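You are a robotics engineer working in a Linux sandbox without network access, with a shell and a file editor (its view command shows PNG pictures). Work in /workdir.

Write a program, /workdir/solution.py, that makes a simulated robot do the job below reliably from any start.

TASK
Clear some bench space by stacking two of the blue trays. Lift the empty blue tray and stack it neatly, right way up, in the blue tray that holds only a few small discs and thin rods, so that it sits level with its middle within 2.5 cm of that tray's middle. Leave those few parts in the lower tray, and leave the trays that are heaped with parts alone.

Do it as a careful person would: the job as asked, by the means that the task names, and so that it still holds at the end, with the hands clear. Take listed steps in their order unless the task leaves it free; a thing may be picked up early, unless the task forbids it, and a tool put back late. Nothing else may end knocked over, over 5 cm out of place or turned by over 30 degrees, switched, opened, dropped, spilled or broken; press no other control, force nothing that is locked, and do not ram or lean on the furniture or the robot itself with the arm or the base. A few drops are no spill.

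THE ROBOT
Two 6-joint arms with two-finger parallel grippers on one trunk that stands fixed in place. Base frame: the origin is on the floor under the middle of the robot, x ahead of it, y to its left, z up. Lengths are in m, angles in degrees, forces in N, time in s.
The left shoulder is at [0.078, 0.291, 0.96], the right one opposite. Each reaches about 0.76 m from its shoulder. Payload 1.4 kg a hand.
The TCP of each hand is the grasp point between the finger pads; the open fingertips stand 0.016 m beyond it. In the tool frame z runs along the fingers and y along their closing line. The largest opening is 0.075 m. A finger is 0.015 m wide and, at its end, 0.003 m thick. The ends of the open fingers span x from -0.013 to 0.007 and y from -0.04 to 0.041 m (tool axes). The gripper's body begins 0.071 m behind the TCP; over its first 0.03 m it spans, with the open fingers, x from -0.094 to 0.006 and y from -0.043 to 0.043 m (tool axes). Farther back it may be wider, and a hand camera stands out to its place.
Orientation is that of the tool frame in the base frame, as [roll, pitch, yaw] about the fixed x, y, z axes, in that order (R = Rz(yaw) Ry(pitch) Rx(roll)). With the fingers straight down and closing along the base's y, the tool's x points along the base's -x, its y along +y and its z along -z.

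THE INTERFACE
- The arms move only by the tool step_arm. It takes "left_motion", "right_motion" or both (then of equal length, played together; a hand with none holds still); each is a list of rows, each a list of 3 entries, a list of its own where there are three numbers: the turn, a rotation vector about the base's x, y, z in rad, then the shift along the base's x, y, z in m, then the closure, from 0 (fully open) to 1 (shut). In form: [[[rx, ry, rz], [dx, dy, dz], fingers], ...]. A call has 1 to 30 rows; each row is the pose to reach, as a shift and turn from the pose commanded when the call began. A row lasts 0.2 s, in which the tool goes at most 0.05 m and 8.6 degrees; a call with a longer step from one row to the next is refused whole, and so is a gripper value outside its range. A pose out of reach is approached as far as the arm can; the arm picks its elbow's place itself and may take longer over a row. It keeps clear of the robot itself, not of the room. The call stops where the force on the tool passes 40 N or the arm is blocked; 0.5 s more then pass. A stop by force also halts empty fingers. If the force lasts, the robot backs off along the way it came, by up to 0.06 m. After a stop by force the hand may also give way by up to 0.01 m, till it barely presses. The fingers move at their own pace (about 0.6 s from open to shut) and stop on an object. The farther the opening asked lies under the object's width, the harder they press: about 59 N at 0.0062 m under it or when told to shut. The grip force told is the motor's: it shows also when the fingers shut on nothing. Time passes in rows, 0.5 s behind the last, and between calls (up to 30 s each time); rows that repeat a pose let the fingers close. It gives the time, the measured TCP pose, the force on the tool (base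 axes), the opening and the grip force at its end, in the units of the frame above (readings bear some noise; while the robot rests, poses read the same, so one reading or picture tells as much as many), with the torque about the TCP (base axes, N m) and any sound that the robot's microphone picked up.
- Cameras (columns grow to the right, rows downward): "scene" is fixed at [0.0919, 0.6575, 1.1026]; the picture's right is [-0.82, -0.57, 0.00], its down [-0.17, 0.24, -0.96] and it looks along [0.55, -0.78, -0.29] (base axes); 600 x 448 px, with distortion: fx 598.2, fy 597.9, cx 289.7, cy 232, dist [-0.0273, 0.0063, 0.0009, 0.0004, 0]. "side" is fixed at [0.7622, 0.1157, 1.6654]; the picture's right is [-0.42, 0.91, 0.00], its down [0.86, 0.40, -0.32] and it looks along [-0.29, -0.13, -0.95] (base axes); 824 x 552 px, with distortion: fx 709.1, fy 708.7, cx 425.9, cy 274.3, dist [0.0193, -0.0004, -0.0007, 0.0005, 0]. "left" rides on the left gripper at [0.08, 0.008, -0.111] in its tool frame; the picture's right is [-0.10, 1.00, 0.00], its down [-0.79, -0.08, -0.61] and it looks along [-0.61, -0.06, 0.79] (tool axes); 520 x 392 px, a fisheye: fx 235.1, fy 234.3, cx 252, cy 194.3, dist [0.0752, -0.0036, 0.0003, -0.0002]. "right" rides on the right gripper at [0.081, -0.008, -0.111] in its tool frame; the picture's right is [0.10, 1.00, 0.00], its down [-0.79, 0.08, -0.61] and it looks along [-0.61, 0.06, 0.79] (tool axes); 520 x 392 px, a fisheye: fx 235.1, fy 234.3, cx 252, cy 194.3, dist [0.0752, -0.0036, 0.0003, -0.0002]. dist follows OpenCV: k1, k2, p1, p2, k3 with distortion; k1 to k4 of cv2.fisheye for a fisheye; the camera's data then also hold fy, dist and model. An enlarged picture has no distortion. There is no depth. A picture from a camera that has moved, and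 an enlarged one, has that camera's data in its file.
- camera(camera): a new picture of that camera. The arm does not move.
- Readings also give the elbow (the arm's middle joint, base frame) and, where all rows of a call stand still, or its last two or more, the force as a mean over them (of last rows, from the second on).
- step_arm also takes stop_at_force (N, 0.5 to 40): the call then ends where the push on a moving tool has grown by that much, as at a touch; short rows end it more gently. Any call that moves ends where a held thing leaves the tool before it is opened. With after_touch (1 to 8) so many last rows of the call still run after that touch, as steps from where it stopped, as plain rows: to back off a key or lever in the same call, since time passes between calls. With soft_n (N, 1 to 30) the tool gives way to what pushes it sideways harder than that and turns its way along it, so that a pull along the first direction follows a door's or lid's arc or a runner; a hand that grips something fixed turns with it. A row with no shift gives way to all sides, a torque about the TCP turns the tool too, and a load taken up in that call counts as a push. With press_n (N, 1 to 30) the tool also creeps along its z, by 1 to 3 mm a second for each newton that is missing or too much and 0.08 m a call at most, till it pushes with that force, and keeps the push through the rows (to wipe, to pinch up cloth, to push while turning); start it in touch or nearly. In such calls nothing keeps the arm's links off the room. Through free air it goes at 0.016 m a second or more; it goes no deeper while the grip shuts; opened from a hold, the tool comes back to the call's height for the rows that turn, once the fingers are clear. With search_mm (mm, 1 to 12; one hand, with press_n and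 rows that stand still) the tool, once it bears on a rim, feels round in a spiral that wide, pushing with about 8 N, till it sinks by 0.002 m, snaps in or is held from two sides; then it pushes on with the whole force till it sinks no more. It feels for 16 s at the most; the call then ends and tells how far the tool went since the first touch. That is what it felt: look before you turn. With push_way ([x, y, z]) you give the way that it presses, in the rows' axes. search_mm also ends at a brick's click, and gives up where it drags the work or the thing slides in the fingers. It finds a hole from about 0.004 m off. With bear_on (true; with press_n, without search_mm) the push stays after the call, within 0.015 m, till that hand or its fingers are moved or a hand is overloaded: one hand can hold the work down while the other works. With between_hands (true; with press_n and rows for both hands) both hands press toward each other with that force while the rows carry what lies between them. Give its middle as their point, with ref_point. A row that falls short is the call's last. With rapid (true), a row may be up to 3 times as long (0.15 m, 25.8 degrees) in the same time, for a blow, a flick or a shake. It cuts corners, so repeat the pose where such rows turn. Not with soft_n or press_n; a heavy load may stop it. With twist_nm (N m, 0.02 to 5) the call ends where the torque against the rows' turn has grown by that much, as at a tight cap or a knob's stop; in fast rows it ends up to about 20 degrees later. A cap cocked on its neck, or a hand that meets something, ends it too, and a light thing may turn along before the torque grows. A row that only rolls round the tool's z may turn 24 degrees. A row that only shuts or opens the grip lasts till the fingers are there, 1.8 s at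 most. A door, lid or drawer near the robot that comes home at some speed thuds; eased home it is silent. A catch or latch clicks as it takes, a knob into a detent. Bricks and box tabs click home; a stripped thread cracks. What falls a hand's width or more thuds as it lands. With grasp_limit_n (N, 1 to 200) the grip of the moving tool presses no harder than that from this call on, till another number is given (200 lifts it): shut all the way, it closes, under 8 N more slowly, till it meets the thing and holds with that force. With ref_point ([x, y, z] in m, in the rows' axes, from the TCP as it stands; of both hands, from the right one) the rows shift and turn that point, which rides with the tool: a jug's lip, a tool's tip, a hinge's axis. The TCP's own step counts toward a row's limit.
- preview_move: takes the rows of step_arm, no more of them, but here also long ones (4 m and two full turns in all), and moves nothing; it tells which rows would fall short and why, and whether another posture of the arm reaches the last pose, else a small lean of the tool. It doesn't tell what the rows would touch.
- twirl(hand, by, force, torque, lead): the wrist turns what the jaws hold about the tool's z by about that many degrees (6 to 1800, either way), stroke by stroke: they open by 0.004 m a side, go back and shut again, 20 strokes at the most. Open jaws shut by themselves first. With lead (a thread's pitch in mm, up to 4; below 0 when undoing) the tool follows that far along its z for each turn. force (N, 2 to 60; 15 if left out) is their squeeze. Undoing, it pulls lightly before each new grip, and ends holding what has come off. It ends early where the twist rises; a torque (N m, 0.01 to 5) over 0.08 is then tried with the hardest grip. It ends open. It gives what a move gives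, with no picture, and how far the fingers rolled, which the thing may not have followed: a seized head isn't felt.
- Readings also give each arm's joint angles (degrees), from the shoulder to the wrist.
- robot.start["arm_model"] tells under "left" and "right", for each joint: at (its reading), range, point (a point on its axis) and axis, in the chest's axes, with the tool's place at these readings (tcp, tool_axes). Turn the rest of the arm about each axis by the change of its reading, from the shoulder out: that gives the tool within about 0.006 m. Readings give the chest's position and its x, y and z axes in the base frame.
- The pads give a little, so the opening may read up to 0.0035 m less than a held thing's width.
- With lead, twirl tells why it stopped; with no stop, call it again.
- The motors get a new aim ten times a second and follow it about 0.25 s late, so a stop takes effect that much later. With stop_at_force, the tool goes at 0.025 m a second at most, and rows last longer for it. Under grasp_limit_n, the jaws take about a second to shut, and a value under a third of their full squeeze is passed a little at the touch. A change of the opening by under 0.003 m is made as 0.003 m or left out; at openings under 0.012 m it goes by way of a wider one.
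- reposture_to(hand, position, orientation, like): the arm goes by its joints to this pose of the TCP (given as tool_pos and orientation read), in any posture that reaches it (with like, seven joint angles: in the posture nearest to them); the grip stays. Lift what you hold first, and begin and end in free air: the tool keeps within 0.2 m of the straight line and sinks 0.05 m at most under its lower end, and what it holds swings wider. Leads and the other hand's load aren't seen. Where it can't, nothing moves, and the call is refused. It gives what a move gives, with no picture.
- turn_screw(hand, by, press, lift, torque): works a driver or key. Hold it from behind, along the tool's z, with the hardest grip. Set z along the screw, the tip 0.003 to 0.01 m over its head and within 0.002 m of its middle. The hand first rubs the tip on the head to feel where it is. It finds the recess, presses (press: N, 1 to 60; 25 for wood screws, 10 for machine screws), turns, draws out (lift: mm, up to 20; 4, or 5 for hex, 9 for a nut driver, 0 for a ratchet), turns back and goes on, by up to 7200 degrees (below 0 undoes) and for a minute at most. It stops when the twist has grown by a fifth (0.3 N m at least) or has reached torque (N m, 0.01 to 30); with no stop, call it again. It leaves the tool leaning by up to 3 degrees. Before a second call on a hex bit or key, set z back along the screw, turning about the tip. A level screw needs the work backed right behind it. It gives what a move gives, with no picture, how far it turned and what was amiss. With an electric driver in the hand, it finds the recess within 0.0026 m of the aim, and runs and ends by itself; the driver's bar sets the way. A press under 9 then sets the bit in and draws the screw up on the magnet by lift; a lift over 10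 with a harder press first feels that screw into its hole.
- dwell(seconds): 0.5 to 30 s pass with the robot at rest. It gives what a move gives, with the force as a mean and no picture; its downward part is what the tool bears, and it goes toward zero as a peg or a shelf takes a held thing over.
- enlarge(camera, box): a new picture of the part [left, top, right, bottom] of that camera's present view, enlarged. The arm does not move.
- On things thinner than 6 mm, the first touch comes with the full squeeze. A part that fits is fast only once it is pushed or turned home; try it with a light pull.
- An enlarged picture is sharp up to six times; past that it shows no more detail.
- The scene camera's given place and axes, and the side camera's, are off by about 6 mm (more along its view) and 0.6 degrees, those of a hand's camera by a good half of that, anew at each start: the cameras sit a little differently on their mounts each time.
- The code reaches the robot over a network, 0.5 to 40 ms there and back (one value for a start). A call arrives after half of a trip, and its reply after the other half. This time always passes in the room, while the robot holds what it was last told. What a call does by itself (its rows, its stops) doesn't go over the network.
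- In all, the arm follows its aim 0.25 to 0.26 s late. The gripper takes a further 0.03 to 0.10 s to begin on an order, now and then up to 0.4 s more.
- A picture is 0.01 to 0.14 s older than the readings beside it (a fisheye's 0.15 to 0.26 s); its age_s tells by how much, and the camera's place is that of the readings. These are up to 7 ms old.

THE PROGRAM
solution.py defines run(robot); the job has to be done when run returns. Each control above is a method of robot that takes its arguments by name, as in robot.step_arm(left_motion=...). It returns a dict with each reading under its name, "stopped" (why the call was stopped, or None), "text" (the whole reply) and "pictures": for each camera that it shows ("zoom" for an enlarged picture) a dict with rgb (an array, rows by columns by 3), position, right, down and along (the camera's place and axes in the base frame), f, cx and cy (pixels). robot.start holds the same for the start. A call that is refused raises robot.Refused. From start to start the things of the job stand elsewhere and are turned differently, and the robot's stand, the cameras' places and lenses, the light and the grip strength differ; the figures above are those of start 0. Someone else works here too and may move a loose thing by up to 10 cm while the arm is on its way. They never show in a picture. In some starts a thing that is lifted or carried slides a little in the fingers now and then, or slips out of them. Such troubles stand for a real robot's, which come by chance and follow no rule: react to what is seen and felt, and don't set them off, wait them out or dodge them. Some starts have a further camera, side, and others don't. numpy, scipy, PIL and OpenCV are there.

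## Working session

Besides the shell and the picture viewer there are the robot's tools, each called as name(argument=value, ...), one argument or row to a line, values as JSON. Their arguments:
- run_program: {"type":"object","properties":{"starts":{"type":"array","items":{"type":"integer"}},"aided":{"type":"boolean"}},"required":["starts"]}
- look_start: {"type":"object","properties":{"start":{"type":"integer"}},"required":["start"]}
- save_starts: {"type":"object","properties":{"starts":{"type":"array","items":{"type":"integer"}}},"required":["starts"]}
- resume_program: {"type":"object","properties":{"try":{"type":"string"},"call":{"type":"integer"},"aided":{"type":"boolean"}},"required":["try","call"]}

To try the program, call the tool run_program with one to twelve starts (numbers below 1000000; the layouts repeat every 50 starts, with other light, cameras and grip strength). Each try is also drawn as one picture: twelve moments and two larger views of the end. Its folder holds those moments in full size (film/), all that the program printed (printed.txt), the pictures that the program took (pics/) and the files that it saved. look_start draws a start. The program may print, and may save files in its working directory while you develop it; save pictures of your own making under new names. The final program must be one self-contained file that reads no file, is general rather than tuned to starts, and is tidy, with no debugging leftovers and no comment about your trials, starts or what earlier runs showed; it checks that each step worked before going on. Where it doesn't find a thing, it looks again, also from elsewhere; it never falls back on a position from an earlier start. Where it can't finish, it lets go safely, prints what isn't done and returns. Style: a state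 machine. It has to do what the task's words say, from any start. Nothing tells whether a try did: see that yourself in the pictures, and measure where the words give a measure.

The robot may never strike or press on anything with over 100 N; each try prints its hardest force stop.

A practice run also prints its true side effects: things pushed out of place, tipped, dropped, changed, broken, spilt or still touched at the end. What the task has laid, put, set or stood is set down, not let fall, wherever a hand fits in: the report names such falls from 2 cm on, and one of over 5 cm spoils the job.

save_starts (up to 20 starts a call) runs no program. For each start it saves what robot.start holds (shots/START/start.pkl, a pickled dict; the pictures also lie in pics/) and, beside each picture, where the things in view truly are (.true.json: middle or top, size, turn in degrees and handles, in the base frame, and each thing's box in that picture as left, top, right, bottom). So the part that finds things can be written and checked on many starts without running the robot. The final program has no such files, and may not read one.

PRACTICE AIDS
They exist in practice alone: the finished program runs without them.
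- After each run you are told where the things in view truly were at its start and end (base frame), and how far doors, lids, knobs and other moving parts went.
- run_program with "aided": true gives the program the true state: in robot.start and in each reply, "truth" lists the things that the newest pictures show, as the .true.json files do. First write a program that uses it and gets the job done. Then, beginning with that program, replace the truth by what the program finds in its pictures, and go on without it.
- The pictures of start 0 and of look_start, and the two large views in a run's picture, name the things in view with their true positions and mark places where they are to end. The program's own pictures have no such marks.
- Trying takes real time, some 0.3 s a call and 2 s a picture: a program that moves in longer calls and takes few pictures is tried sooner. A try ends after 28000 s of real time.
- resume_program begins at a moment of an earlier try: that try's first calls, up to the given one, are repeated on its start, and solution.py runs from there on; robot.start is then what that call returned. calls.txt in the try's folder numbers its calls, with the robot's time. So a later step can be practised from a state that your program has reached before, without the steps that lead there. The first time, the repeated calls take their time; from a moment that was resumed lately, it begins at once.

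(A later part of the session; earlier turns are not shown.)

View /workdir/pics/m.png

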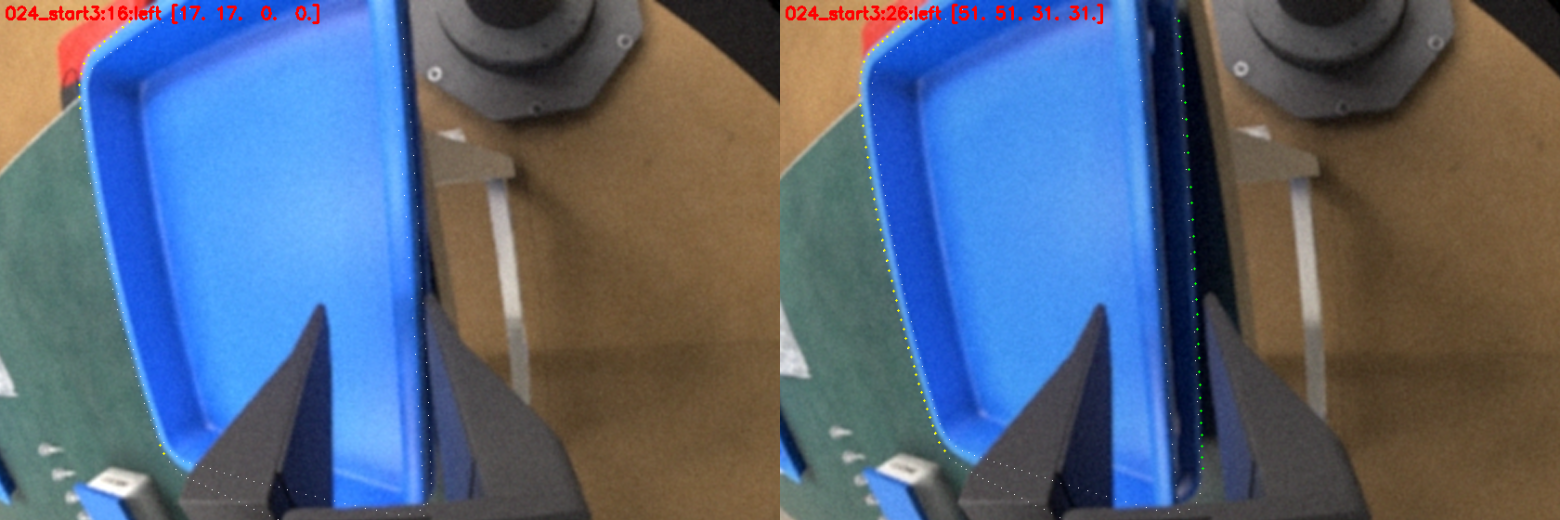

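```bash
cd /workdir && wc -l src/*.py && cat src/f_job.py
```

```text
  175 src/a_geom.py
  307 src/b_vision.py
  219 src/c_arm.py
  146 src/d_trays.py
  149 src/e_plan.py
  234 src/f_job.py
 1230 total


# ----------------------------------------------------------------------------- state machine

# Postures, the same for either arm, from which its camera sees the bench past the fingers.
LOOKOUTS = np.radians([(-5, -22, 92, 70, 82, -40), (-44, -11, 114, 72, 32, 93), (40, -25, 100, 72, 128, -15)])


class State(Enum):
    SURVEY = auto()
    CHOOSE = auto()
    APPROACH = auto()
    GRASP = auto()
    LIFT = auto()
    CARRY = auto()
    ALIGN = auto()
    INSERT = auto()
    SET_ASIDE = auto()
    RELEASE = auto()
    GIVE_UP = auto()
    END = auto()


MOST_VISITS = {State.SURVEY: 16, State.GRASP: 9, State.CARRY: 24, State.ALIGN: 24, State.INSERT: 8}


class Job:
    """Each state is a method that acts, checks the result and returns the next state."""

    def __init__(self, robot):
        self.rig = Rig(robot)
        self.trays = Trays(self.rig)
        self.visits = Counter()
        self.lookout = 0
        self.plan = None
        self.arm = None
        self.grip = None
        self.aside = None
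        self.corner = None

    def run(self):
        state = State.SURVEY
        while state is not State.END:
            self.visits[state] += 1
            if self.visits[state] > MOST_VISITS.get(state, np.inf):
                state = State.GIVE_UP
            state = getattr(self, state.name.lower())()

    @property
    def holding(self):
        return self.arm is not None and self.arm.opening == 0 and self.arm.width > FLANGE_WIDTH

    @property
    def has_slid(self):
        limit = SLIGHT_SWING if self.visits[State.SET_ASIDE] < 2 else MOST_SWING
        return sizes(gap(self.plan.grip, self.grip))[1] > limit

    def survey(self):
        """With both hands up and clear, find the trays and see whether they are stacked."""
        trays = self.trays
        posture = LOOKOUTS[self.lookout % len(LOOKOUTS)]
        for arm in self.rig.arms.values():
            if not arm.is_at(posture):
                arm.travel(posture, GRIP_OPENING)
        if not ((trays.spare is not None and trays.track(trays.spare)) or trays.identify()):
            self.lookout += 1
            return State.SURVEY
        if is_nested(trays.spare, trays.kit):
            print("Done: the empty tray sits level in the tray with the few parts.")
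            return State.END
        return State.CHOOSE

    def choose(self):
        """Choose the hand and the grip."""
        for plan in all_plans(self.rig.arms.values(), self.trays.spare, self.trays.kit):
            route = plan.arm.route(plan.arm.posture_for(shifted(plan.tools[0], OVER_HOVER * UP)))
            if plan.arm.can_follow(route[::-3][::-1] + plan.tools):
                self.plan, self.arm, self.grip = plan, plan.arm, plan.grip
                return State.APPROACH
        return State.GIVE_UP

    def approach(self):
        """Bring the hand over the wall that it is to pinch."""
        hover = backed_off(self.trays.spare @ self.grip, HOVER)
        posture = self.arm.posture_for(shifted(hover, OVER_HOVER * UP))
        arrived = self.arm.travel(posture, GRIP_OPENING) and self.arm.move(hover)
        return State.GRASP if arrived and self._still_there() else self._withdraw()

    def grasp(self):
        """Put the fingers round the wall step by step, see that they are, and shut them."""
        if not all(self._close_in(*step) for step in GRASP_STEPS):
            return self._withdraw()
        self.arm.set_opening(0.0)
        self.aside = self.trays.spare if self.plan.waystation is None else self.plan.waystation
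        return State.LIFT if WALL_WIDTH[0] < self.arm.width < WALL_WIDTH[1] else State.RELEASE

    def lift(self):
        """Raise the tray, level, till all of it is at carrying height. If it slides, take it anew."""
        for _ in range(3):
            spare = self.trays.spare
            self.arm.move(level_pose(*spare[:2, 3], yaw_of(spare), RIM_Z + CARRY_HEIGHT) @ self.grip, SLOW, 2)
            if not self._watch() or self.has_slid:
                break
            if place(self.trays.spare, RIM_POINTS)[:, 2].min() > RIM_Z + CARRY_HEIGHT - 0.012:
                return State.CARRY if self.plan.waystation is None else State.SET_ASIDE
        return State.SET_ASIDE

    def carry(self):
        """Carry the tray one leg of the way to over the kit tray."""
        spare, kit = self.trays.spare, self.trays.kit
        turn = self._turn_within_reach()
        if turn is None:
            return State.SET_ASIDE
        length = np.linalg.norm((kit - spare)[:2, 3])
        legs = int(max(length / 0.2, abs(turn) / 0.8)) + 1
        rows = int(max(length / 0.02, abs(turn) / 0.06) / legs) + 1
        tools = [tray @ self.grip for tray in carry_poses(spare, kit, turn, np.arange(1, rows + 1) / rows / legs)]
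        if self.arm.follow(tools):
            self.arm.move(tools[-1], SLOW)
        if not self._watch():
            return State.SET_ASIDE
        return State.ALIGN if self._over_kit() else State.CARRY

    def align(self):
        """Hold the tray just over the kit tray's rim, leaning down to either corner of the held wall."""
        held = np.abs(self.grip[:2, 3]).argmax()
        self.corner = np.full(2, (-1.0) ** self.visits[State.INSERT])
        self.corner[held] = np.sign(self.grip[held, 3])
        self.arm.move(self._entering(*ENTRY_START) @ self.grip, SLOW, 3)
        if not self._watch():
            return State.SET_ASIDE
        if not self._over_kit():
            return State.LIFT
        length, angle = sizes(gap(self._entering(*ENTRY_START), self.trays.spare))
        return State.INSERT if length < 0.005 and angle < 1.5 else State.ALIGN

    def insert(self):
        """Dip the low corner in, slide it up to the kit tray's walls, and let the rest down."""
        for step in ENTRY_STEPS:
            if not self.arm.move(self._entering(*step) @ self.grip, SLOW / 3, 3, 0.0015):
                break
        if not self._watch():
            return State.SET_ASIDE
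        depth = GOOD_DEPTH if self.visits[State.INSERT] < 3 else LEAST_DEPTH
        return State.RELEASE if is_nested(self.trays.spare, self.trays.kit, depth) else State.ALIGN

    def set_aside(self):
        """Set the tray down to take it anew: on the kit tray if it is over that, else at its former place.

        The hand leans as it did when it gripped, so a tray that has swung in it is laid level again.
        """
        spare, kit = self.trays.spare, self.trays.kit
        goal = shifted(twin(kit, spare), UP * TRAY_HEIGHT) if self._over_kit() else self.aside
        stops = [goal @ pose(self.plan.grip[:3, :3], self.grip[:3, 3])]
        if not (self._over_kit() or is_over(spare, goal)):
            high = raised(spare, CARRY_HEIGHT) @ self.grip
            stops[:0] = high, shifted(stops[0], UP * max((high - stops[0])[2, 3], 0))
        for stop in stops:
            if self.holding:
                self.arm.move(stop, SLOW, 2)
                self.trays.spare = self.arm.pose @ inverse(self.grip)
        if self.holding:
            self.trays.spare = goal
        return State.RELEASE

    def release(self):
        """Let the tray's support take its weight, then open the fingers as they draw back."""
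        arm = self.arm
        arm.unload()
        parts = np.minimum(np.arange(1, 8) / 5, 1)
        arm.follow([backed_off(arm.pose, 0.008 * part) for part in parts],
                   list(arm.width + (GRIP_OPENING - arm.width) * parts))
        return self._withdraw()

    def give_up(self):
        if self.holding:
            self.set_aside()
            self.release()
        print("Not done: the empty tray could not be seen to sit level in the tray with the few parts.")
        return State.END

    def _close_in(self, short, opening):
        """One step of a grasp. Tells whether the hand was seen to get there, with the trays in place."""
        for _ in range(3):
            target = backed_off(self.trays.spare @ self.grip, short)
            if not (self.arm.move(target, SLOW, 3, opening=opening) and self._still_there()):
                break
            length, angle = sizes(gap(self.arm.pose, backed_off(self.trays.spare @ self.grip, short)))
            if length < 0.004 + short / 4 and angle < 3:
                return True
        return False

    def _withdraw(self):
        """Draw the open fingers back along themselves, then up."""
        start = self.arm.pose
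        for distance in (0.015, 0.03, 0.06):
            self.arm.move(backed_off(start, distance), SLOW)
        self.arm.move(shifted(self.arm.pose, OVER_HOVER * UP))
        return State.SURVEY

    def _still_there(self):
        """Look at the trays. Tells whether both stand where they stood."""
        before = self.trays.spare, self.trays.kit
        if not self.trays.track(self.trays.spare):
            return False
        steps = [sizes(gap(old, new)) for old, new in zip(before, (self.trays.spare, self.trays.kit))]
        return all(length < 0.012 and angle < 5 for length, angle in steps)

    def _watch(self):
        """Look at the trays and measure how the held one lies in the hand. Tells whether it is still held."""
        expected = self.arm.pose @ inverse(self.grip)
        if not self.holding or not self.trays.track(expected, self.arm.pose[:3, 3]):
            self.trays.spare = expected
            return False
        self.grip = inverse(self.trays.spare) @ self.arm.pose
        return self.holding

    def _turn_within_reach(self):
        spare, goal = self.trays.spare, seat(self.trays.kit)
        turns = turns_onto(spare, goal)
        rooms = room_along(self.arm, [[tray @ self.grip for tray in delivery(spare, goal, turn)] for turn in turns])
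        best = 0 if rooms[0] > min(rooms[1], LEAST_ROOM) else 1
        return turns[best] if rooms[best] > 0 else None

    def _over_kit(self):
        offset = gap(twin(self.trays.kit, self.trays.spare), self.trays.spare)
        return np.linalg.norm(offset[:2]) < 0.035 and abs(offset[5]) < 0.15

    def _entering(self, lean, press, depth):
        return entering(twin(self.trays.kit, self.trays.spare), self.corner, lean, press, depth)


def run(robot):
    Job(robot).run()
```

```bash
cd /workdir && cat src/e_plan.py && cat mk.py
```

```text
# ---------------------------------------------------------------------------------- planning

GRIP_LEAN = np.radians(31)
GRIP_DEPTH = 0.023
WALL_WIDTH = (0.006, 0.016)
FLANGE_WIDTH = 0.002
SLIGHT_SWING = 9.0
MOST_SWING = 20.0
GRIP_OPENING = 0.033
HOVER = 0.08
OVER_HOVER = 0.05
CARRY_HEIGHT = 0.075
LEAST_ROOM = 10
AMPLE_ROOM = 35

# The steps of a grasp: how far the tool is still short of the grip, and its opening.
GRASP_STEPS = [(0.04, GRIP_OPENING), (0.008, GRIP_OPENING), (0.0, 0.02)]

# The steps of setting one tray into the other: lean, press and depth, as in entering().
ENTRY_START = (1.0, -0.007, -0.012)
ENTRY_STEPS = [(1.0, -0.007, 0.008), (1.0, 0.003, 0.008), (0.6, 0.003, 0.008), (0.3, 0.003, 0.008),
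               (0.0, 0.002, 0.010)]
ENTRY_LEAN = np.radians([3.0, 4.0, 0.0])
FOOT = np.r_[TRAY_HALF - 0.012, -TRAY_HEIGHT]
LEAST_DEPTH = 0.003
GOOD_DEPTH = 0.0045

# A waystation is a place on the bench to which the tray goes first, or None.
Plan = namedtuple("Plan", "arm grip tools waystation")


def wall_grip(side, offset, pitch, flip):
    """The tool's pose in a tray's frame when it pinches a wall, leaning under the flange."""
    outward = rot(UP * side * np.pi / 2)[:, 0]
    ahead = -np.sin(GRIP_LEAN) * outward - np.cos(GRIP_LEAN) * UP
    closing = np.cos(GRIP_LEAN) * outward - np.sin(GRIP_LEAN) * UP
    axes = np.column_stack([np.cross(flip * closing, ahead), flip * closing, ahead]) @ rot([0, -np.radians(pitch), 0])
    edge = (TRAY_HALF[side % 2] - TRAY_FLANGE) * outward + offset * np.cross(UP, outward)
    return pose(axes, edge + TRAY_FLANGE / 2 * closing + GRIP_DEPTH * ahead - FINGERTIP * axes[:, 2])


def backed_off(tool, distance):
    return shifted(tool, -distance * tool[:3, 2])


def raised(tray, height):
    """A tray lifted straight up till its lowest point is so high over the bench."""
    return shifted(tray, UP * (RIM_Z + height - place(tray, RIM_POINTS)[:, 2].min()))


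def seat(kit):
    return shifted(kit, UP * NESTED_HEIGHT)


def turns_onto(tray, goal):
    """The two turns about the vertical that line a tray up with a goal, the smaller first."""
    turn = (yaw_of(goal) - yaw_of(tray) + np.pi / 2) % np.pi - np.pi / 2
    return turn, turn - np.copysign(np.pi, turn)


def carry_poses(tray, goal, turn, shares):
    """Level poses at some shares of the way to over a goal. The turn is done before the end."""
    return [level_pose(*(tray[:2, 3] + part * (goal - tray)[:2, 3]), yaw_of(tray) + turn * min(1, part / 0.8),
                       RIM_Z + CARRY_HEIGHT) for part in shares]


def delivery(tray, goal, turn):
    """Some poses of a tray from carrying height to a goal."""
    poses = carry_poses(tray, goal, turn, np.linspace(0, 1, 6))
    return poses + [pose(poses[-1][:3, :3], goal[:3, 3])]


def entering(kit, corner, lean, press, depth):
    """The spare tray's pose with one corner of its foot at some depth in the kit tray.

    The tray leans down to that corner (signs of x and y) by a share of ENTRY_LEAN, and the corner
    is shifted by press towards the two walls that meet there.
    """
    foot = FOOT * (*corner, 1)
    axes = rot(lean * ENTRY_LEAN * (-corner[1], corner[0], 0))
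    return kit @ pose(axes, (*(foot[:2] + press * corner), -depth)) @ pose(origin=-foot)


def is_nested(spare, kit, depth=LEAST_DEPTH):
    """Whether all four corners of the spare tray's foot are inside the kit tray, on average so deep."""
    corners = place(inverse(twin(kit, spare)) @ spare, FOOT * box_corners((-1, 1), (-1, 1), [1]))
    middle = corners.mean(axis=0)
    return corners[:, 2].max() < 0 and middle[2] < -depth and np.linalg.norm(middle[:2]) < 0.012


def room_along(arm, paths):
    """For each path (tool poses), the least room that the arm has on it."""
    paths = np.array(paths)
    angles, room = arm.joints.solve(paths.reshape(-1, 4, 4))
    jumps = np.abs(np.diff(angles.reshape(len(paths), -1, 6), axis=1)).max(axis=(1, 2)) > 1.5
    return np.where(jumps, -np.inf, room.reshape(len(paths), -1).min(axis=1))


def finger_clearance(spare, grip, kit):
    """How far the open finger outside the spare tray's wall stays from the kit tray."""
    outer = np.sign(grip[:2, 1] @ grip[:2, 3])
    finger = np.vstack([np.linspace(a, b, 12) for a in FINGER.corners[:4] for b in FINGER.corners])
    points = np.vstack([finger + (0, opening / 2, -short) for short, opening in GRASP_STEPS]) * (1, outer, 1)
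    local = place(inverse(kit) @ spare @ grip, points)
    return np.maximum(outline_distance(local), local[:, 2]).min()


def ranked_plans(arms, spare, kit, waystation=None):
    """The ways to bring the spare tray into the kit tray, or to a waystation, the safest first."""
    goal = seat(kit) if waystation is None else waystation
    turns = turns_onto(spare, goal)[:2 if waystation is None else 1]
    choices = []
    for side, offset, pitch, flip in itertools.product(range(4), (0, -0.02, 0.02), (-15, 0, 15, 30), (1, -1)):
        grip = wall_grip(side, offset, pitch, flip)
        clearance = finger_clearance(spare, grip, kit)
        if clearance < -0.002:
            continue
        pick = [backed_off(spare @ grip, HOVER), spare @ grip]
        for turn in turns:
            tools = pick + [tray @ grip for tray in delivery(spare, goal, turn)]
            cost = (8 * (side % 2) + 600 * abs(offset) + pitch ** 2 / 100 + 4 * abs(turn)
                    + 1500 * max(0, 0.01 - clearance))
            choices.append((cost, grip, tools + [backed_off(tools[-1], HOVER)]))
    plans = []
    for arm in arms if choices else ():
        for (cost, grip, tools), room in zip(choices, room_along(arm, [tools for _, _, tools in choices])):
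            if room > LEAST_ROOM:
                plans.append((cost - min(room, AMPLE_ROOM), Plan(arm, grip, tools, waystation)))
    return [plan for _, plan in sorted(plans, key=lambda item: item[0])]


def waystations(spare, kit):
    """Places close to the spare tray, on its line to the kit tray and clear of that, the nearest first."""
    way = unit((kit - spare)[:2, 3])
    moves = itertools.product((0, 0.04, -0.04, 0.08, 0.12), (0, 0.3, -0.3, 0.6, -0.6))
    for shift, turn in sorted(moves, key=lambda move: np.hypot(move[0], 0.2 * move[1]))[1:]:
        station = level_pose(*(spare[:2, 3] + shift * way), yaw_of(spare) + turn)
        if outline_distance(place(inverse(kit) @ station, RIM_POINTS)).min() > 0.025:
            yield station


def all_plans(arms, spare, kit):
    """The best plans for one grip, then those for a waystation from which one grip will do."""
    yield from ranked_plans(arms, spare, kit)[:12]
    for station in waystations(spare, kit):
        if len(ranked_plans(arms, station, kit)) > 2:
            yield from ranked_plans(arms, spare, kit, station)[:4]
import sys,glob
src=''.join(open(f).read() for f in sorted(glob.glob('/workdir/src/*.py')))
open('/workdir/core.py','w').write(src)
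if sys.argv[1:]==['final']: open('/workdir/solution.py','w').write(src)
else:
    dev={a.split('=')[0]:(eval(a.split('=')[1]) if '=' in a else True) for a in sys.argv[1:]}
    open('/workdir/solution.py','w').write(src+'\nDEV=%r\n'%dev+open('/workdir/dev_tail.py').read())
import py_compile; py_compile.compile('/workdir/solution.py',cfile='/tmp/x.pyc',doraise=True)
```

```bash
cd /workdir && cat src/a_geom.py src/b_vision.py
```

```text
"""Stack the empty blue tray in the blue tray that holds a few small parts.

The trays are found by fitting the outline of their rim to the pictures of all cameras at once.
One hand pinches a wall of the empty tray, with the fingers leaning under its flange, while the
other hand serves as a further camera. A state machine (class Job) checks every step and repeats
it, or an earlier one, when a tray has moved or slipped.

Poses are 4 x 4 matrices in the base frame. A tray's frame lies in the middle of its rim, with x
across, y along and z up.
"""
import itertools
from collections import Counter, namedtuple
from copy import copy
from enum import Enum, auto

import cv2
import numpy as np
from scipy.linalg import block_diag
from scipy.spatial import ConvexHull
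from scipy.spatial.transform import Rotation

BENCH_Z = 0.75
TRAY_HALF = np.array([0.1075, 0.1425])
TRAY_HEIGHT = 0.036
TRAY_CORNER = 0.024
TRAY_FLANGE = 0.009
TRAY_LIP = 0.004
TRAY_FOOT_INSET = 0.020
NESTED_HEIGHT = 0.028
RIM_Z = BENCH_Z + TRAY_HEIGHT

HANDS = ("left", "right")
FULL_OPENING = 0.075
FINGERTIP = 0.016
UP = np.array([0.0, 0.0, 1.0])


# ---------------------------------------------------------------------------------- geometry

def rot(vector):
    return Rotation.from_rotvec(vector).as_matrix()


def rotvec(matrix):
    return Rotation.from_matrix(matrix).as_rotvec()


def pose(axes=None, origin=(0.0, 0.0, 0.0)):
    frame = np.eye(4)
    if axes is not None:
        frame[:3, :3] = axes
    frame[:3, 3] = origin
    return frame


def inverse(frame):
    return pose(frame[:3, :3].T, -frame[:3, :3].T @ frame[:3, 3])


def place(frame, points):
    return points @ frame[:3, :3].T + frame[:3, 3]


def unit(vectors):
    return vectors / np.maximum(np.linalg.norm(vectors, axis=-1, keepdims=True), 1e-9)


def gap(start, end):
    """Shift and turn (base axes) that lead from one pose to another."""
    return np.r_[end[:3, 3] - start[:3, 3], rotvec(end[:3, :3] @ start[:3, :3].T)]


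def nudged(frame, step):
    return pose(rot(step[3:]) @ frame[:3, :3], frame[:3, 3] + step[:3])


def shifted(frame, shift):
    return pose(frame[:3, :3], frame[:3, 3] + shift)


def sizes(step):
    """Length (m) and angle (degrees) of a shift and turn."""
    return np.linalg.norm(step[:3]), np.degrees(np.linalg.norm(step[3:]))


def yaw_of(frame):
    return np.arctan2(frame[1, 0] - frame[0, 1], frame[0, 0] + frame[1, 1])


def tilt_of(frame):
    return np.degrees(np.arccos(np.clip(frame[2, 2], -1, 1)))


def level_pose(x, y, yaw, z=RIM_Z):
    return pose(rot(UP * yaw), (x, y, z))


def half_turned(frame):
    return frame @ pose(rot(UP * np.pi))


def twin(frame, like):
    """Of a tray's two equal poses, the one that is turned most like another pose."""
    return frame if frame[:3, 0] @ like[:3, 0] >= 0 else half_turned(frame)


def box_corners(xs, ys, zs):
    return np.array(list(itertools.product(xs, ys, zs)), float)


class Solid:
    """A convex body that can hide points from a camera."""

    def __init__(self, corners):
        self.corners = corners
        self.planes = np.unique(ConvexHull(corners).equations.round(5), axis=0)

    def hides(self, frame, eye, points, margin=0.0):
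        back = inverse(frame)
        eye, points = place(back, eye), place(back, points)
        outside = self.planes[:, :3] @ eye + self.planes[:, 3] - margin
        rate = (points - eye) @ self.planes[:, :3].T
        crossing = -outside / np.where(np.abs(rate) < 1e-9, 1e-9, rate)
        enter = np.where(rate < 0, crossing, 0.0).max(axis=1)
        leave = np.where(rate >= 0, crossing, 1.0).min(axis=1)
        return np.maximum(enter, 0.0) < np.minimum(leave, 1.0)


def tray_outline(spacing):
    """Points round the rim's outer edge and their outward normals."""
    points, normals = [], []
    core = TRAY_HALF - TRAY_CORNER
    centres = [core * signs for signs in ((1, 1), (-1, 1), (-1, -1), (1, -1))]
    for k, centre in enumerate(centres):
        count = max(2, round(TRAY_CORNER * np.pi / 2 / spacing))
        for angle in (k + (np.arange(count) + 0.5) / count) * np.pi / 2:
            normals.append(np.array([np.cos(angle), np.sin(angle)]))
            points.append(centre + TRAY_CORNER * normals[-1])
        side = centres[(k + 1) % 4] - centre
        count = max(1, round(np.linalg.norm(side) / spacing))
        for share in (np.arange(count) + 0.5) / count:
            normals.append(unit(np.array([side[1], -side[0]])))
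            points.append(centre + share * side + TRAY_CORNER * normals[-1])
    zeros = np.zeros((len(points), 1))
    return np.hstack([points, zeros]), np.hstack([normals, zeros])


def tray_solid(*rings):
    """The hull of some rings of the tray, each given by its inset and its depth under the rim."""
    points, normals = tray_outline(0.02)
    return Solid(np.vstack([points - inset * normals - depth * UP for inset, depth in rings]))


RIM_POINTS, RIM_NORMALS = tray_outline(0.007)
TRAY_BRIM = tray_solid((0.0, 0.0), (0.0, TRAY_LIP))
TRAY_BODY = tray_solid((TRAY_FLANGE - 0.002, 0.0), (TRAY_FOOT_INSET, TRAY_HEIGHT))

FINGER = Solid(np.vstack([box_corners((-0.013, 0.007), (0.0, 0.004), [FINGERTIP]),
                          box_corners((-0.094, 0.007), (0.0, 0.006), [-0.071]),
                          box_corners((-0.045, 0.007), (0.0, 0.030), [-0.058, -0.071])]))
PALM = Solid(box_corners((-0.094, 0.012), (-0.052, 0.052), (-0.105, -0.062)))
WRIST = Solid(box_corners((-0.080, -0.008), (-0.036, 0.036), (-0.20, -0.10)))
CAMERA_STALK = Solid(box_corners((0.0, 0.1), (-0.015, 0.015), (-0.125, -0.095)))
LINK = Solid(box_corners((-0.04, 0.04), (-0.04, 0.04), (-0.04, 0.04)))

# A finger as its hand's camera sees it: along the pad's far edge, over the tip and down the back.
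FINGER_OUTLINE = np.array([(-0.038, 0.0, -0.0325), (-0.007, 0.0, 0.013), (0.0062, 0.0, 0.0136),
                           (0.007, 0.0025, 0.0127), (0.0073, 0.0071, -0.0143), (0.0072, 0.0217, -0.0493)])


def hand_solids(opening):
    """The solids of a hand, each with its pose in the tool frame."""
    finger = pose(origin=(0, opening / 2, 0))
    fingers = [(FINGER, np.diag([1.0, side, 1.0, 1.0]) @ finger) for side in (1.0, -1.0)]
    return fingers + [(solid, np.eye(4)) for solid in (PALM, WRIST, CAMERA_STALK)]


# ------------------------------------------------------------------------------------ vision

def weight(shift, turn_degrees):
    """The inverse covariance of a pose, from the standard deviations of its shift and turn."""
    return np.diag(np.r_[np.ones(3) * shift, np.radians(np.ones(3) * turn_degrees)] ** -2.0)


FIXED_CAMERA = weight(0.005, 0.5)
HAND_CAMERA = weight(0.006, 3.5)
CALIBRATED = weight(0.0005, 0.05)
ON_BENCH = weight((0.1, 0.1, 0.001), (0.1, 0.1, 30))
STILL_THERE = weight((0.01, 0.01, 0.001), (0.1, 0.1, 4))
LOOSE = weight(0.04, 12)

NARROW = (0.008, 0.006, 0.004, 0.003)
WIDE = (0.03, 0.025, 0.018, 0.012) + NARROW
SHADE = 0.35
ON_EDGE = 2.5


class Guess:
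    """A pose that a fit may change: what is expected of it, how firmly, and its present value."""

    def __init__(self, expected, firmness, start=None):
        self.expected = expected
        self.firmness = firmness
        self.pose = expected if start is None else start
        self.certainty = firmness

    @property
    def play(self):
        """By how much (rad) the pose is likely to be turned from the expected one."""
        return self.firmness[3, 3] ** -0.5

    def learnt(self):
        """A new guess that expects what the last fit found."""
        return Guess(self.pose, np.linalg.inv(np.linalg.inv(self.certainty) + np.linalg.inv(CALIBRATED)))


def tray_blue(rgb):
    """About 1 on the lit faces of a blue tray, even overexposed ones, and about 0 elsewhere."""
    red, green, blue = cv2.split(rgb)
    plain = 4.0 * blue - 1.4 * red - 2.8 * green
    clipped = np.clip((blue - 215) / 25, 0, 1) * (7.0 * (blue - red) - 70)
    measure = np.clip(np.maximum(plain, clipped), 0, blue)
    strong = measure[(measure > 70) & (blue > 1.6 * red)]
    return measure / np.float32(np.percentile(strong, 70) if strong.size > 200 else 220)


def sample(image, pixels):
    pixels = pixels.astype(np.float32)
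    return cv2.remap(image, pixels[..., 0], pixels[..., 1], cv2.INTER_LINEAR, borderMode=cv2.BORDER_REPLICATE)


class View:
    """One picture. Its camera rides on a mount (a hand or a stand) whose true pose is a Guess."""

    def __init__(self, name, picture, mount_reading, mount, blockers):
        self.name = name
        self.picture = picture
        self.mount_reading = mount_reading
        self.mount = mount
        self.blockers = blockers
        axes = np.column_stack([picture["right"], picture["down"], picture["along"]])
        self.on_mount = inverse(mount_reading) @ pose(Rotation.from_matrix(axes).as_matrix(), picture["position"])
        self.rgb = cv2.GaussianBlur(picture["rgb"].astype(np.float32), (0, 0), 0.7)
        self.blue = tray_blue(self.rgb)
        light = self.rgb[..., 1] + self.rgb[..., 2]
        on_trays = light[self.blue > 0.8]
        self.light = light / np.float32(np.percentile(on_trays, 70) if on_trays.size else 400)

    @property
    def pose(self):
        return self.mount.pose @ self.on_mount

    def project(self, points):
        """Pixels of points in the base frame, and which of them lie in the picture."""
        lens = self.picture
        local = place(inverse(self.pose), points)
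        radial = np.maximum(np.hypot(local[:, 0], local[:, 1]), 1e-9)
        angle = np.arctan2(radial, local[:, 2])
        dist = np.r_[lens.get("dist", []), np.zeros(5)]
        if lens.get("model") == "fisheye":
            seen = angle < 1.05
            bent = angle * np.polyval(np.r_[dist[3::-1], 1.0], angle ** 2)
            flat = local[:, :2] * (bent / radial)[:, None]
        else:
            seen = angle < 0.9
            x, y = (local[:, :2] / np.where(seen, local[:, 2], 1.0)[:, None]).T
            r2 = x * x + y * y
            scale = 1 + r2 * (dist[0] + r2 * (dist[1] + r2 * dist[4]))
            flat = np.c_[x * scale + 2 * dist[2] * x * y + dist[3] * (r2 + 2 * x * x),
                         y * scale + 2 * dist[3] * x * y + dist[2] * (r2 + 2 * y * y)]
        pixels = flat * (lens["f"], lens.get("fy", lens["f"])) + (lens["cx"], lens["cy"])
        height, width = self.blue.shape
        return pixels, seen & (pixels > 3).all(axis=1) & (pixels < (width - 4, height - 4)).all(axis=1)

    def behind_own_hand(self, points):
        """Which points the camera's own hand hides. That hand truly is where the camera is."""
        hidden = np.zeros(len(points), bool)
        error = self.mount.pose @ inverse(self.mount_reading)
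        for hand, solid, frame in self.blockers:
            if hand == self.name and solid not in (CAMERA_STALK, LINK):
                hidden |= solid.hides(error @ frame, self.pose[:3, 3], points, 0.002)
        return hidden

    def maybe_hidden(self, points):
        hidden = self.behind_own_hand(points)
        for hand, solid, frame in self.blockers:
            if hand != self.name:
                hidden |= solid.hides(frame, self.pose[:3, 3], points, 0.008)
        return hidden


def camera_offset(view, opening):
    """How far a hand's camera sits from its given place (tool axes), told by the fingers' outline."""
    def pixels_of(points):
        return view.project(place(view.mount.pose, points.reshape(-1, 3)))[0].reshape(*points.shape[:-1], 2)

    corners = (FINGER_OUTLINE + (0, opening / 2, 0)) * np.array([[(1, 1, 1)], [(1, -1, 1)]])
    points = np.linspace(corners[:, :-1], corners[:, 1:], 17)
    pixels = pixels_of(points)
    across = unit(pixels[2::2] - pixels[:-2:2]).reshape(-1, 2)[:, ::-1] * (1, -1)
    image, best = np.sqrt(view.rgb), np.zeros(3)
    for step, count, span in ((0.0015, 10, 2.0), (0.0004, 5, 1.0)):
        offsets = best + step * box_corners(*[range(-count, count + 1)] * 3)
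        pixels = pixels_of(points[1::2].reshape(-1, 3) - offsets[:, None])
        contrast = np.linalg.norm(sample(image, pixels + span * across) - sample(image, pixels - span * across), axis=2)
        best = offsets[np.sqrt(contrast).sum(axis=1).argmax()]
    return best


class RimEdges:
    """Where a view shows the edge of a tray's rim, within some reach (m) of the tray's pose.

    Against the room the edge is the end of the bright blue. On a side that faces the camera it is
    the step from the lit flange to the shaded wall under it. Under another tray both are fainter,
    and a camera whose aim is still loose would mistake the upper tray's edge for them.
    """

    def __init__(self, view, tray, others, reach):
        self.view = view
        self.local, self.misses, self.expected = np.zeros((0, 3)), np.zeros(0), 0
        local, outward, walled, shaded = self._visible(tray, others)
        if len(local):
            doubtful = view.maybe_hidden(place(tray, local)) | (shaded & (view.mount.play > 0.02))
            rows = self._search(tray, local, outward, walled, shaded, np.where(doubtful, NARROW[-1], reach))
            self.expected = (~doubtful).sum() + (doubtful[rows] & (np.abs(self.misses) < ON_EDGE)).sum()

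    def _visible(self, tray, others):
        """The rim's points that can show an edge, their normals, and what kind of edge that is."""
        eye = self.view.pose[:3, 3]
        sight = unit(place(inverse(tray), eye) - RIM_POINTS)
        facing = (sight * RIM_NORMALS).sum(axis=1)
        walled = TRAY_HEIGHT * facing - TRAY_FOOT_INSET * sight[:, 2] > 0.008
        points = place(tray, RIM_POINTS)
        keep = self.view.project(points)[1] & ~self.view.behind_own_hand(points) & (sight[:, 2] > 0.05)
        shaded = np.zeros(len(points), bool)
        for other in others:
            beside = place(inverse(other), points)
            above = beside[:, 2] > -0.002
            shaded |= (beside[:, 2] < -0.01) & (outline_distance(beside) < 0.06)
            keep &= (above & walled) | ~TRAY_BRIM.hides(other, eye, eye + 3 * (points - eye), 0.003)
            keep &= above | ~TRAY_BODY.hides(other, eye, points, 0.003)
        down_the_lip = np.where(facing > 0, np.where(shaded, 1.0, 0.55), 0.15)
        local = RIM_POINTS - np.outer(down_the_lip * TRAY_LIP, UP)
        return local[keep], RIM_NORMALS[keep], walled[keep], shaded[keep]

    def _search(self, tray, local, outward, walled, shaded, reach):
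        """Look across the rim for its edge. Tells at which of the points one was found."""
        view = self.view
        points = place(tray, local)
        pixels = view.project(points)[0]
        along = unit(view.project(place(tray, local + 0.001 * np.cross(UP, outward)))[0] - pixels)
        across = np.c_[-along[:, 1], along[:, 0]]
        scale = view.picture["f"] / np.linalg.norm(points - view.pose[:3, 3], axis=1)
        pitch = np.maximum(0.5, np.where(walled, 0.0007, 0.0004) * scale)
        window = np.maximum(reach * scale / pitch, 5)[:, None]
        ticks = np.arange(-int(window.max()) - 8, int(window.max()) + 9)
        line = pixels[:, None] + (pitch[:, None] * ticks)[..., None] * across[:, None]
        blue, light = (cv2.GaussianBlur(sum(sample(image, line + k * along[:, None]) for k in (-2, 0, 2)) / 3,
                                        (13, 1), 1.6) / np.where(shaded, SHADE, 1)[:, None]
                       for image in (view.blue, view.light))
        profile = np.where(walled[:, None], light, blue)
        drop = np.roll(profile, 3, axis=1) - np.roll(profile, -3, axis=1)
        usable = ((drop >= np.roll(drop, 1, axis=1)) & (drop > np.roll(drop, -1, axis=1)) & (drop > 0.14)
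                  & (np.abs(ticks) <= window) & (np.roll(blue, 5, axis=1) > 0.55))
        merit = np.where(usable, drop * (1 - 0.6 * (ticks / window) ** 2), 0)
        rows = np.flatnonzero(merit.max(axis=1) > 0)
        best = merit[rows].argmax(axis=1)
        before, at, after = (drop[rows, best + k] for k in (-1, 0, 1))
        offsets = pitch[rows] * (ticks[best] + 0.5 * (before - after) / np.minimum(before - 2 * at + after, -1e-6))
        self.local, self.across = local[rows], across[rows]
        self.pixels = pixels[rows] + offsets[:, None] * self.across
        self.noise = np.hypot(0.5, np.where(walled, 0.0009, 0.0006) * scale)[rows]
        self.misses = offsets / self.noise
        return rows

    def misses_at(self, points):
        """How far the edges lie outside these points of the rim, in units of their noise."""
        return ((self.pixels - self.view.project(points)[0]) * self.across).sum(axis=1) / self.noise


def fit(views, trays, reaches):
    """Move the trays and the cameras' mounts (Guesses) till the rims lie on the pictures' edges."""
    guesses = list(trays) + [view.mount for view in views]
    for reach in reaches:
        matches = [(t, len(trays) + v, RimEdges(view, tray.pose, [o.pose for o in trays if o is not tray], reach))
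                   for v, view in enumerate(views) for t, tray in enumerate(trays)]
        for _ in range(3):
            normal = block_diag(*(guess.firmness for guess in guesses))
            pull = normal @ np.concatenate([gap(guess.pose, guess.expected) for guess in guesses])
            for t, v, edges in matches:
                if not len(edges.local):
                    continue
                points = place(guesses[t].pose, edges.local)
                misses = edges.misses_at(points)
                slope = np.column_stack([misses - edges.misses_at(points + 1e-4 * axis) for axis in np.eye(3)]) / 1e-4
                jacobian = np.zeros((len(points), len(pull)))
                for index, sign in ((t, 1), (v, -1)):
                    lever = points - guesses[index].pose[:3, 3]
                    jacobian[:, 6 * index:6 * index + 6] = sign * np.c_[slope, np.cross(lever, slope)]
                trust = 0.15 / (1 + (misses / max(ON_EDGE, 600 * reach)) ** 2) ** 2
                normal += jacobian.T @ (trust[:, None] * jacobian)
                pull += jacobian.T @ (trust * misses)
            for k, step in enumerate(np.linalg.solve(normal, pull).reshape(-1, 6)):
                guesses[k].pose = nudged(guesses[k].pose, step)
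                guesses[k].certainty = normal[6 * k:6 * k + 6, 6 * k:6 * k + 6]


def support(views, trays):
    """For each view and tray (a pose): how many rim points lie on an edge, and how many should."""
    counts = np.zeros((len(views), len(trays), 2))
    for (v, view), (t, tray) in itertools.product(enumerate(views), enumerate(trays)):
        edges = RimEdges(view, tray, [other for k, other in enumerate(trays) if k != t], NARROW[-1])
        counts[v, t] = (np.abs(edges.misses) < ON_EDGE).sum(), edges.expected
    return counts


def share(counts):
    """The part of the expected rim points that were found; few expected points count for little."""
    found, expected = counts.reshape(-1, 2).sum(axis=0)
    return found / max(expected, 30)


def outline_distance(local):
    """Distance of points in a tray's plane from the rim's outer edge, below 0 inside it."""
    past = np.abs(local[..., :2]) - (TRAY_HALF - TRAY_CORNER)
    return np.linalg.norm(np.maximum(past, 0), axis=-1) + np.minimum(past.max(axis=-1), 0) - TRAY_CORNER


def plane_grid(xs, ys, z):
    grid = np.dstack(np.meshgrid(xs, ys, indexing="ij"))
    return np.dstack([grid, np.full(grid.shape[:2], z)])


def rim_template(yaw, cell):
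    """A mask that counts for blue just inside a rim's outline and against blue just outside it."""
    ticks = cell * np.arange(-int(0.2 / cell), int(0.2 / cell) + 1)
    distance = outline_distance(plane_grid(ticks, ticks, 0.0) @ rot(UP * yaw))
    inside, outside = (distance < 0) & (distance > -0.022), (distance > 0) & (distance < 0.018)
    return (inside / inside.sum() - outside / outside.sum()).astype(np.float32) / 2


def tray_candidates(view, height=RIM_Z, cell=0.006):
    """Rough poses of whatever looks like a level tray within the arms' range."""
    grid = plane_grid(np.arange(0.0, 1.1, cell), np.arange(-0.7, 0.7, cell), height)
    points = grid.reshape(-1, 3)
    pixels, seen = view.project(points)
    blue = sample(view.blue, pixels.reshape(*grid.shape[:2], 2)).ravel()
    doubtful = seen & (blue < 0.6)
    seen[doubtful] = ~view.maybe_hidden(points[doubtful])
    evidence = (seen * np.clip(4 * (blue - 0.55), -1, 1)).reshape(grid.shape[:2]).astype(np.float32)
    yaws = np.radians(np.arange(0, 180, 6))
    scores = np.stack([cv2.filter2D(evidence, -1, rim_template(yaw, cell), borderType=cv2.BORDER_CONSTANT)
                       for yaw in yaws])
    scores[:, np.linalg.norm(grid[..., :2], axis=2) > 0.95] = 0
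    found = []
    while len(found) < 4 and scores.max() > 0.22:
        k, i, j = np.unravel_index(scores.argmax(), scores.shape)
        found.append(level_pose(*grid[i, j, :2], yaws[k], height))
        scores[:, np.linalg.norm(grid - grid[i, j], axis=2) < 0.15] = 0
    return found


def floor_cover(views, tray):
    """The part of a tray's floor that lies under parts, or None if too little of it shows."""
    cell = 0.002
    half = TRAY_HALF - TRAY_FOOT_INSET - 0.008
    grid = plane_grid(np.arange(-half[0], half[0], cell), np.arange(-half[1], half[1], cell), 0.005 - TRAY_HEIGHT)
    points = place(tray, grid.reshape(-1, 3))
    covered = shown = 0
    for view in views:
        if share(support([view], [tray])) < 0.85:
            continue
        eye = place(inverse(tray), view.pose[:3, 3])
        at_rim = grid + (eye - grid) * grid[..., 2:] / (grid[..., 2:] - eye[2])
        pixels, seen = view.project(points)
        seen = (seen & ~view.maybe_hidden(points)).reshape(grid.shape[:2]) & (outline_distance(at_rim) < -TRAY_FLANGE)
        pixels = pixels.reshape(*grid.shape[:2], 2)
        seen = cv2.erode((seen & (sample(view.light, pixels) > 0.5)).astype(np.uint8), np.ones((9, 9))) > 0
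        speck = cv2.morphologyEx(sample(view.rgb, pixels)[..., 0], cv2.MORPH_TOPHAT, np.ones((15, 15))) > 32
        covered += (seen & (speck | (sample(view.blue, pixels) < 0.3))).sum()
        shown += seen.sum()
    return covered / shown if shown > 0.4 * len(points) else None
```

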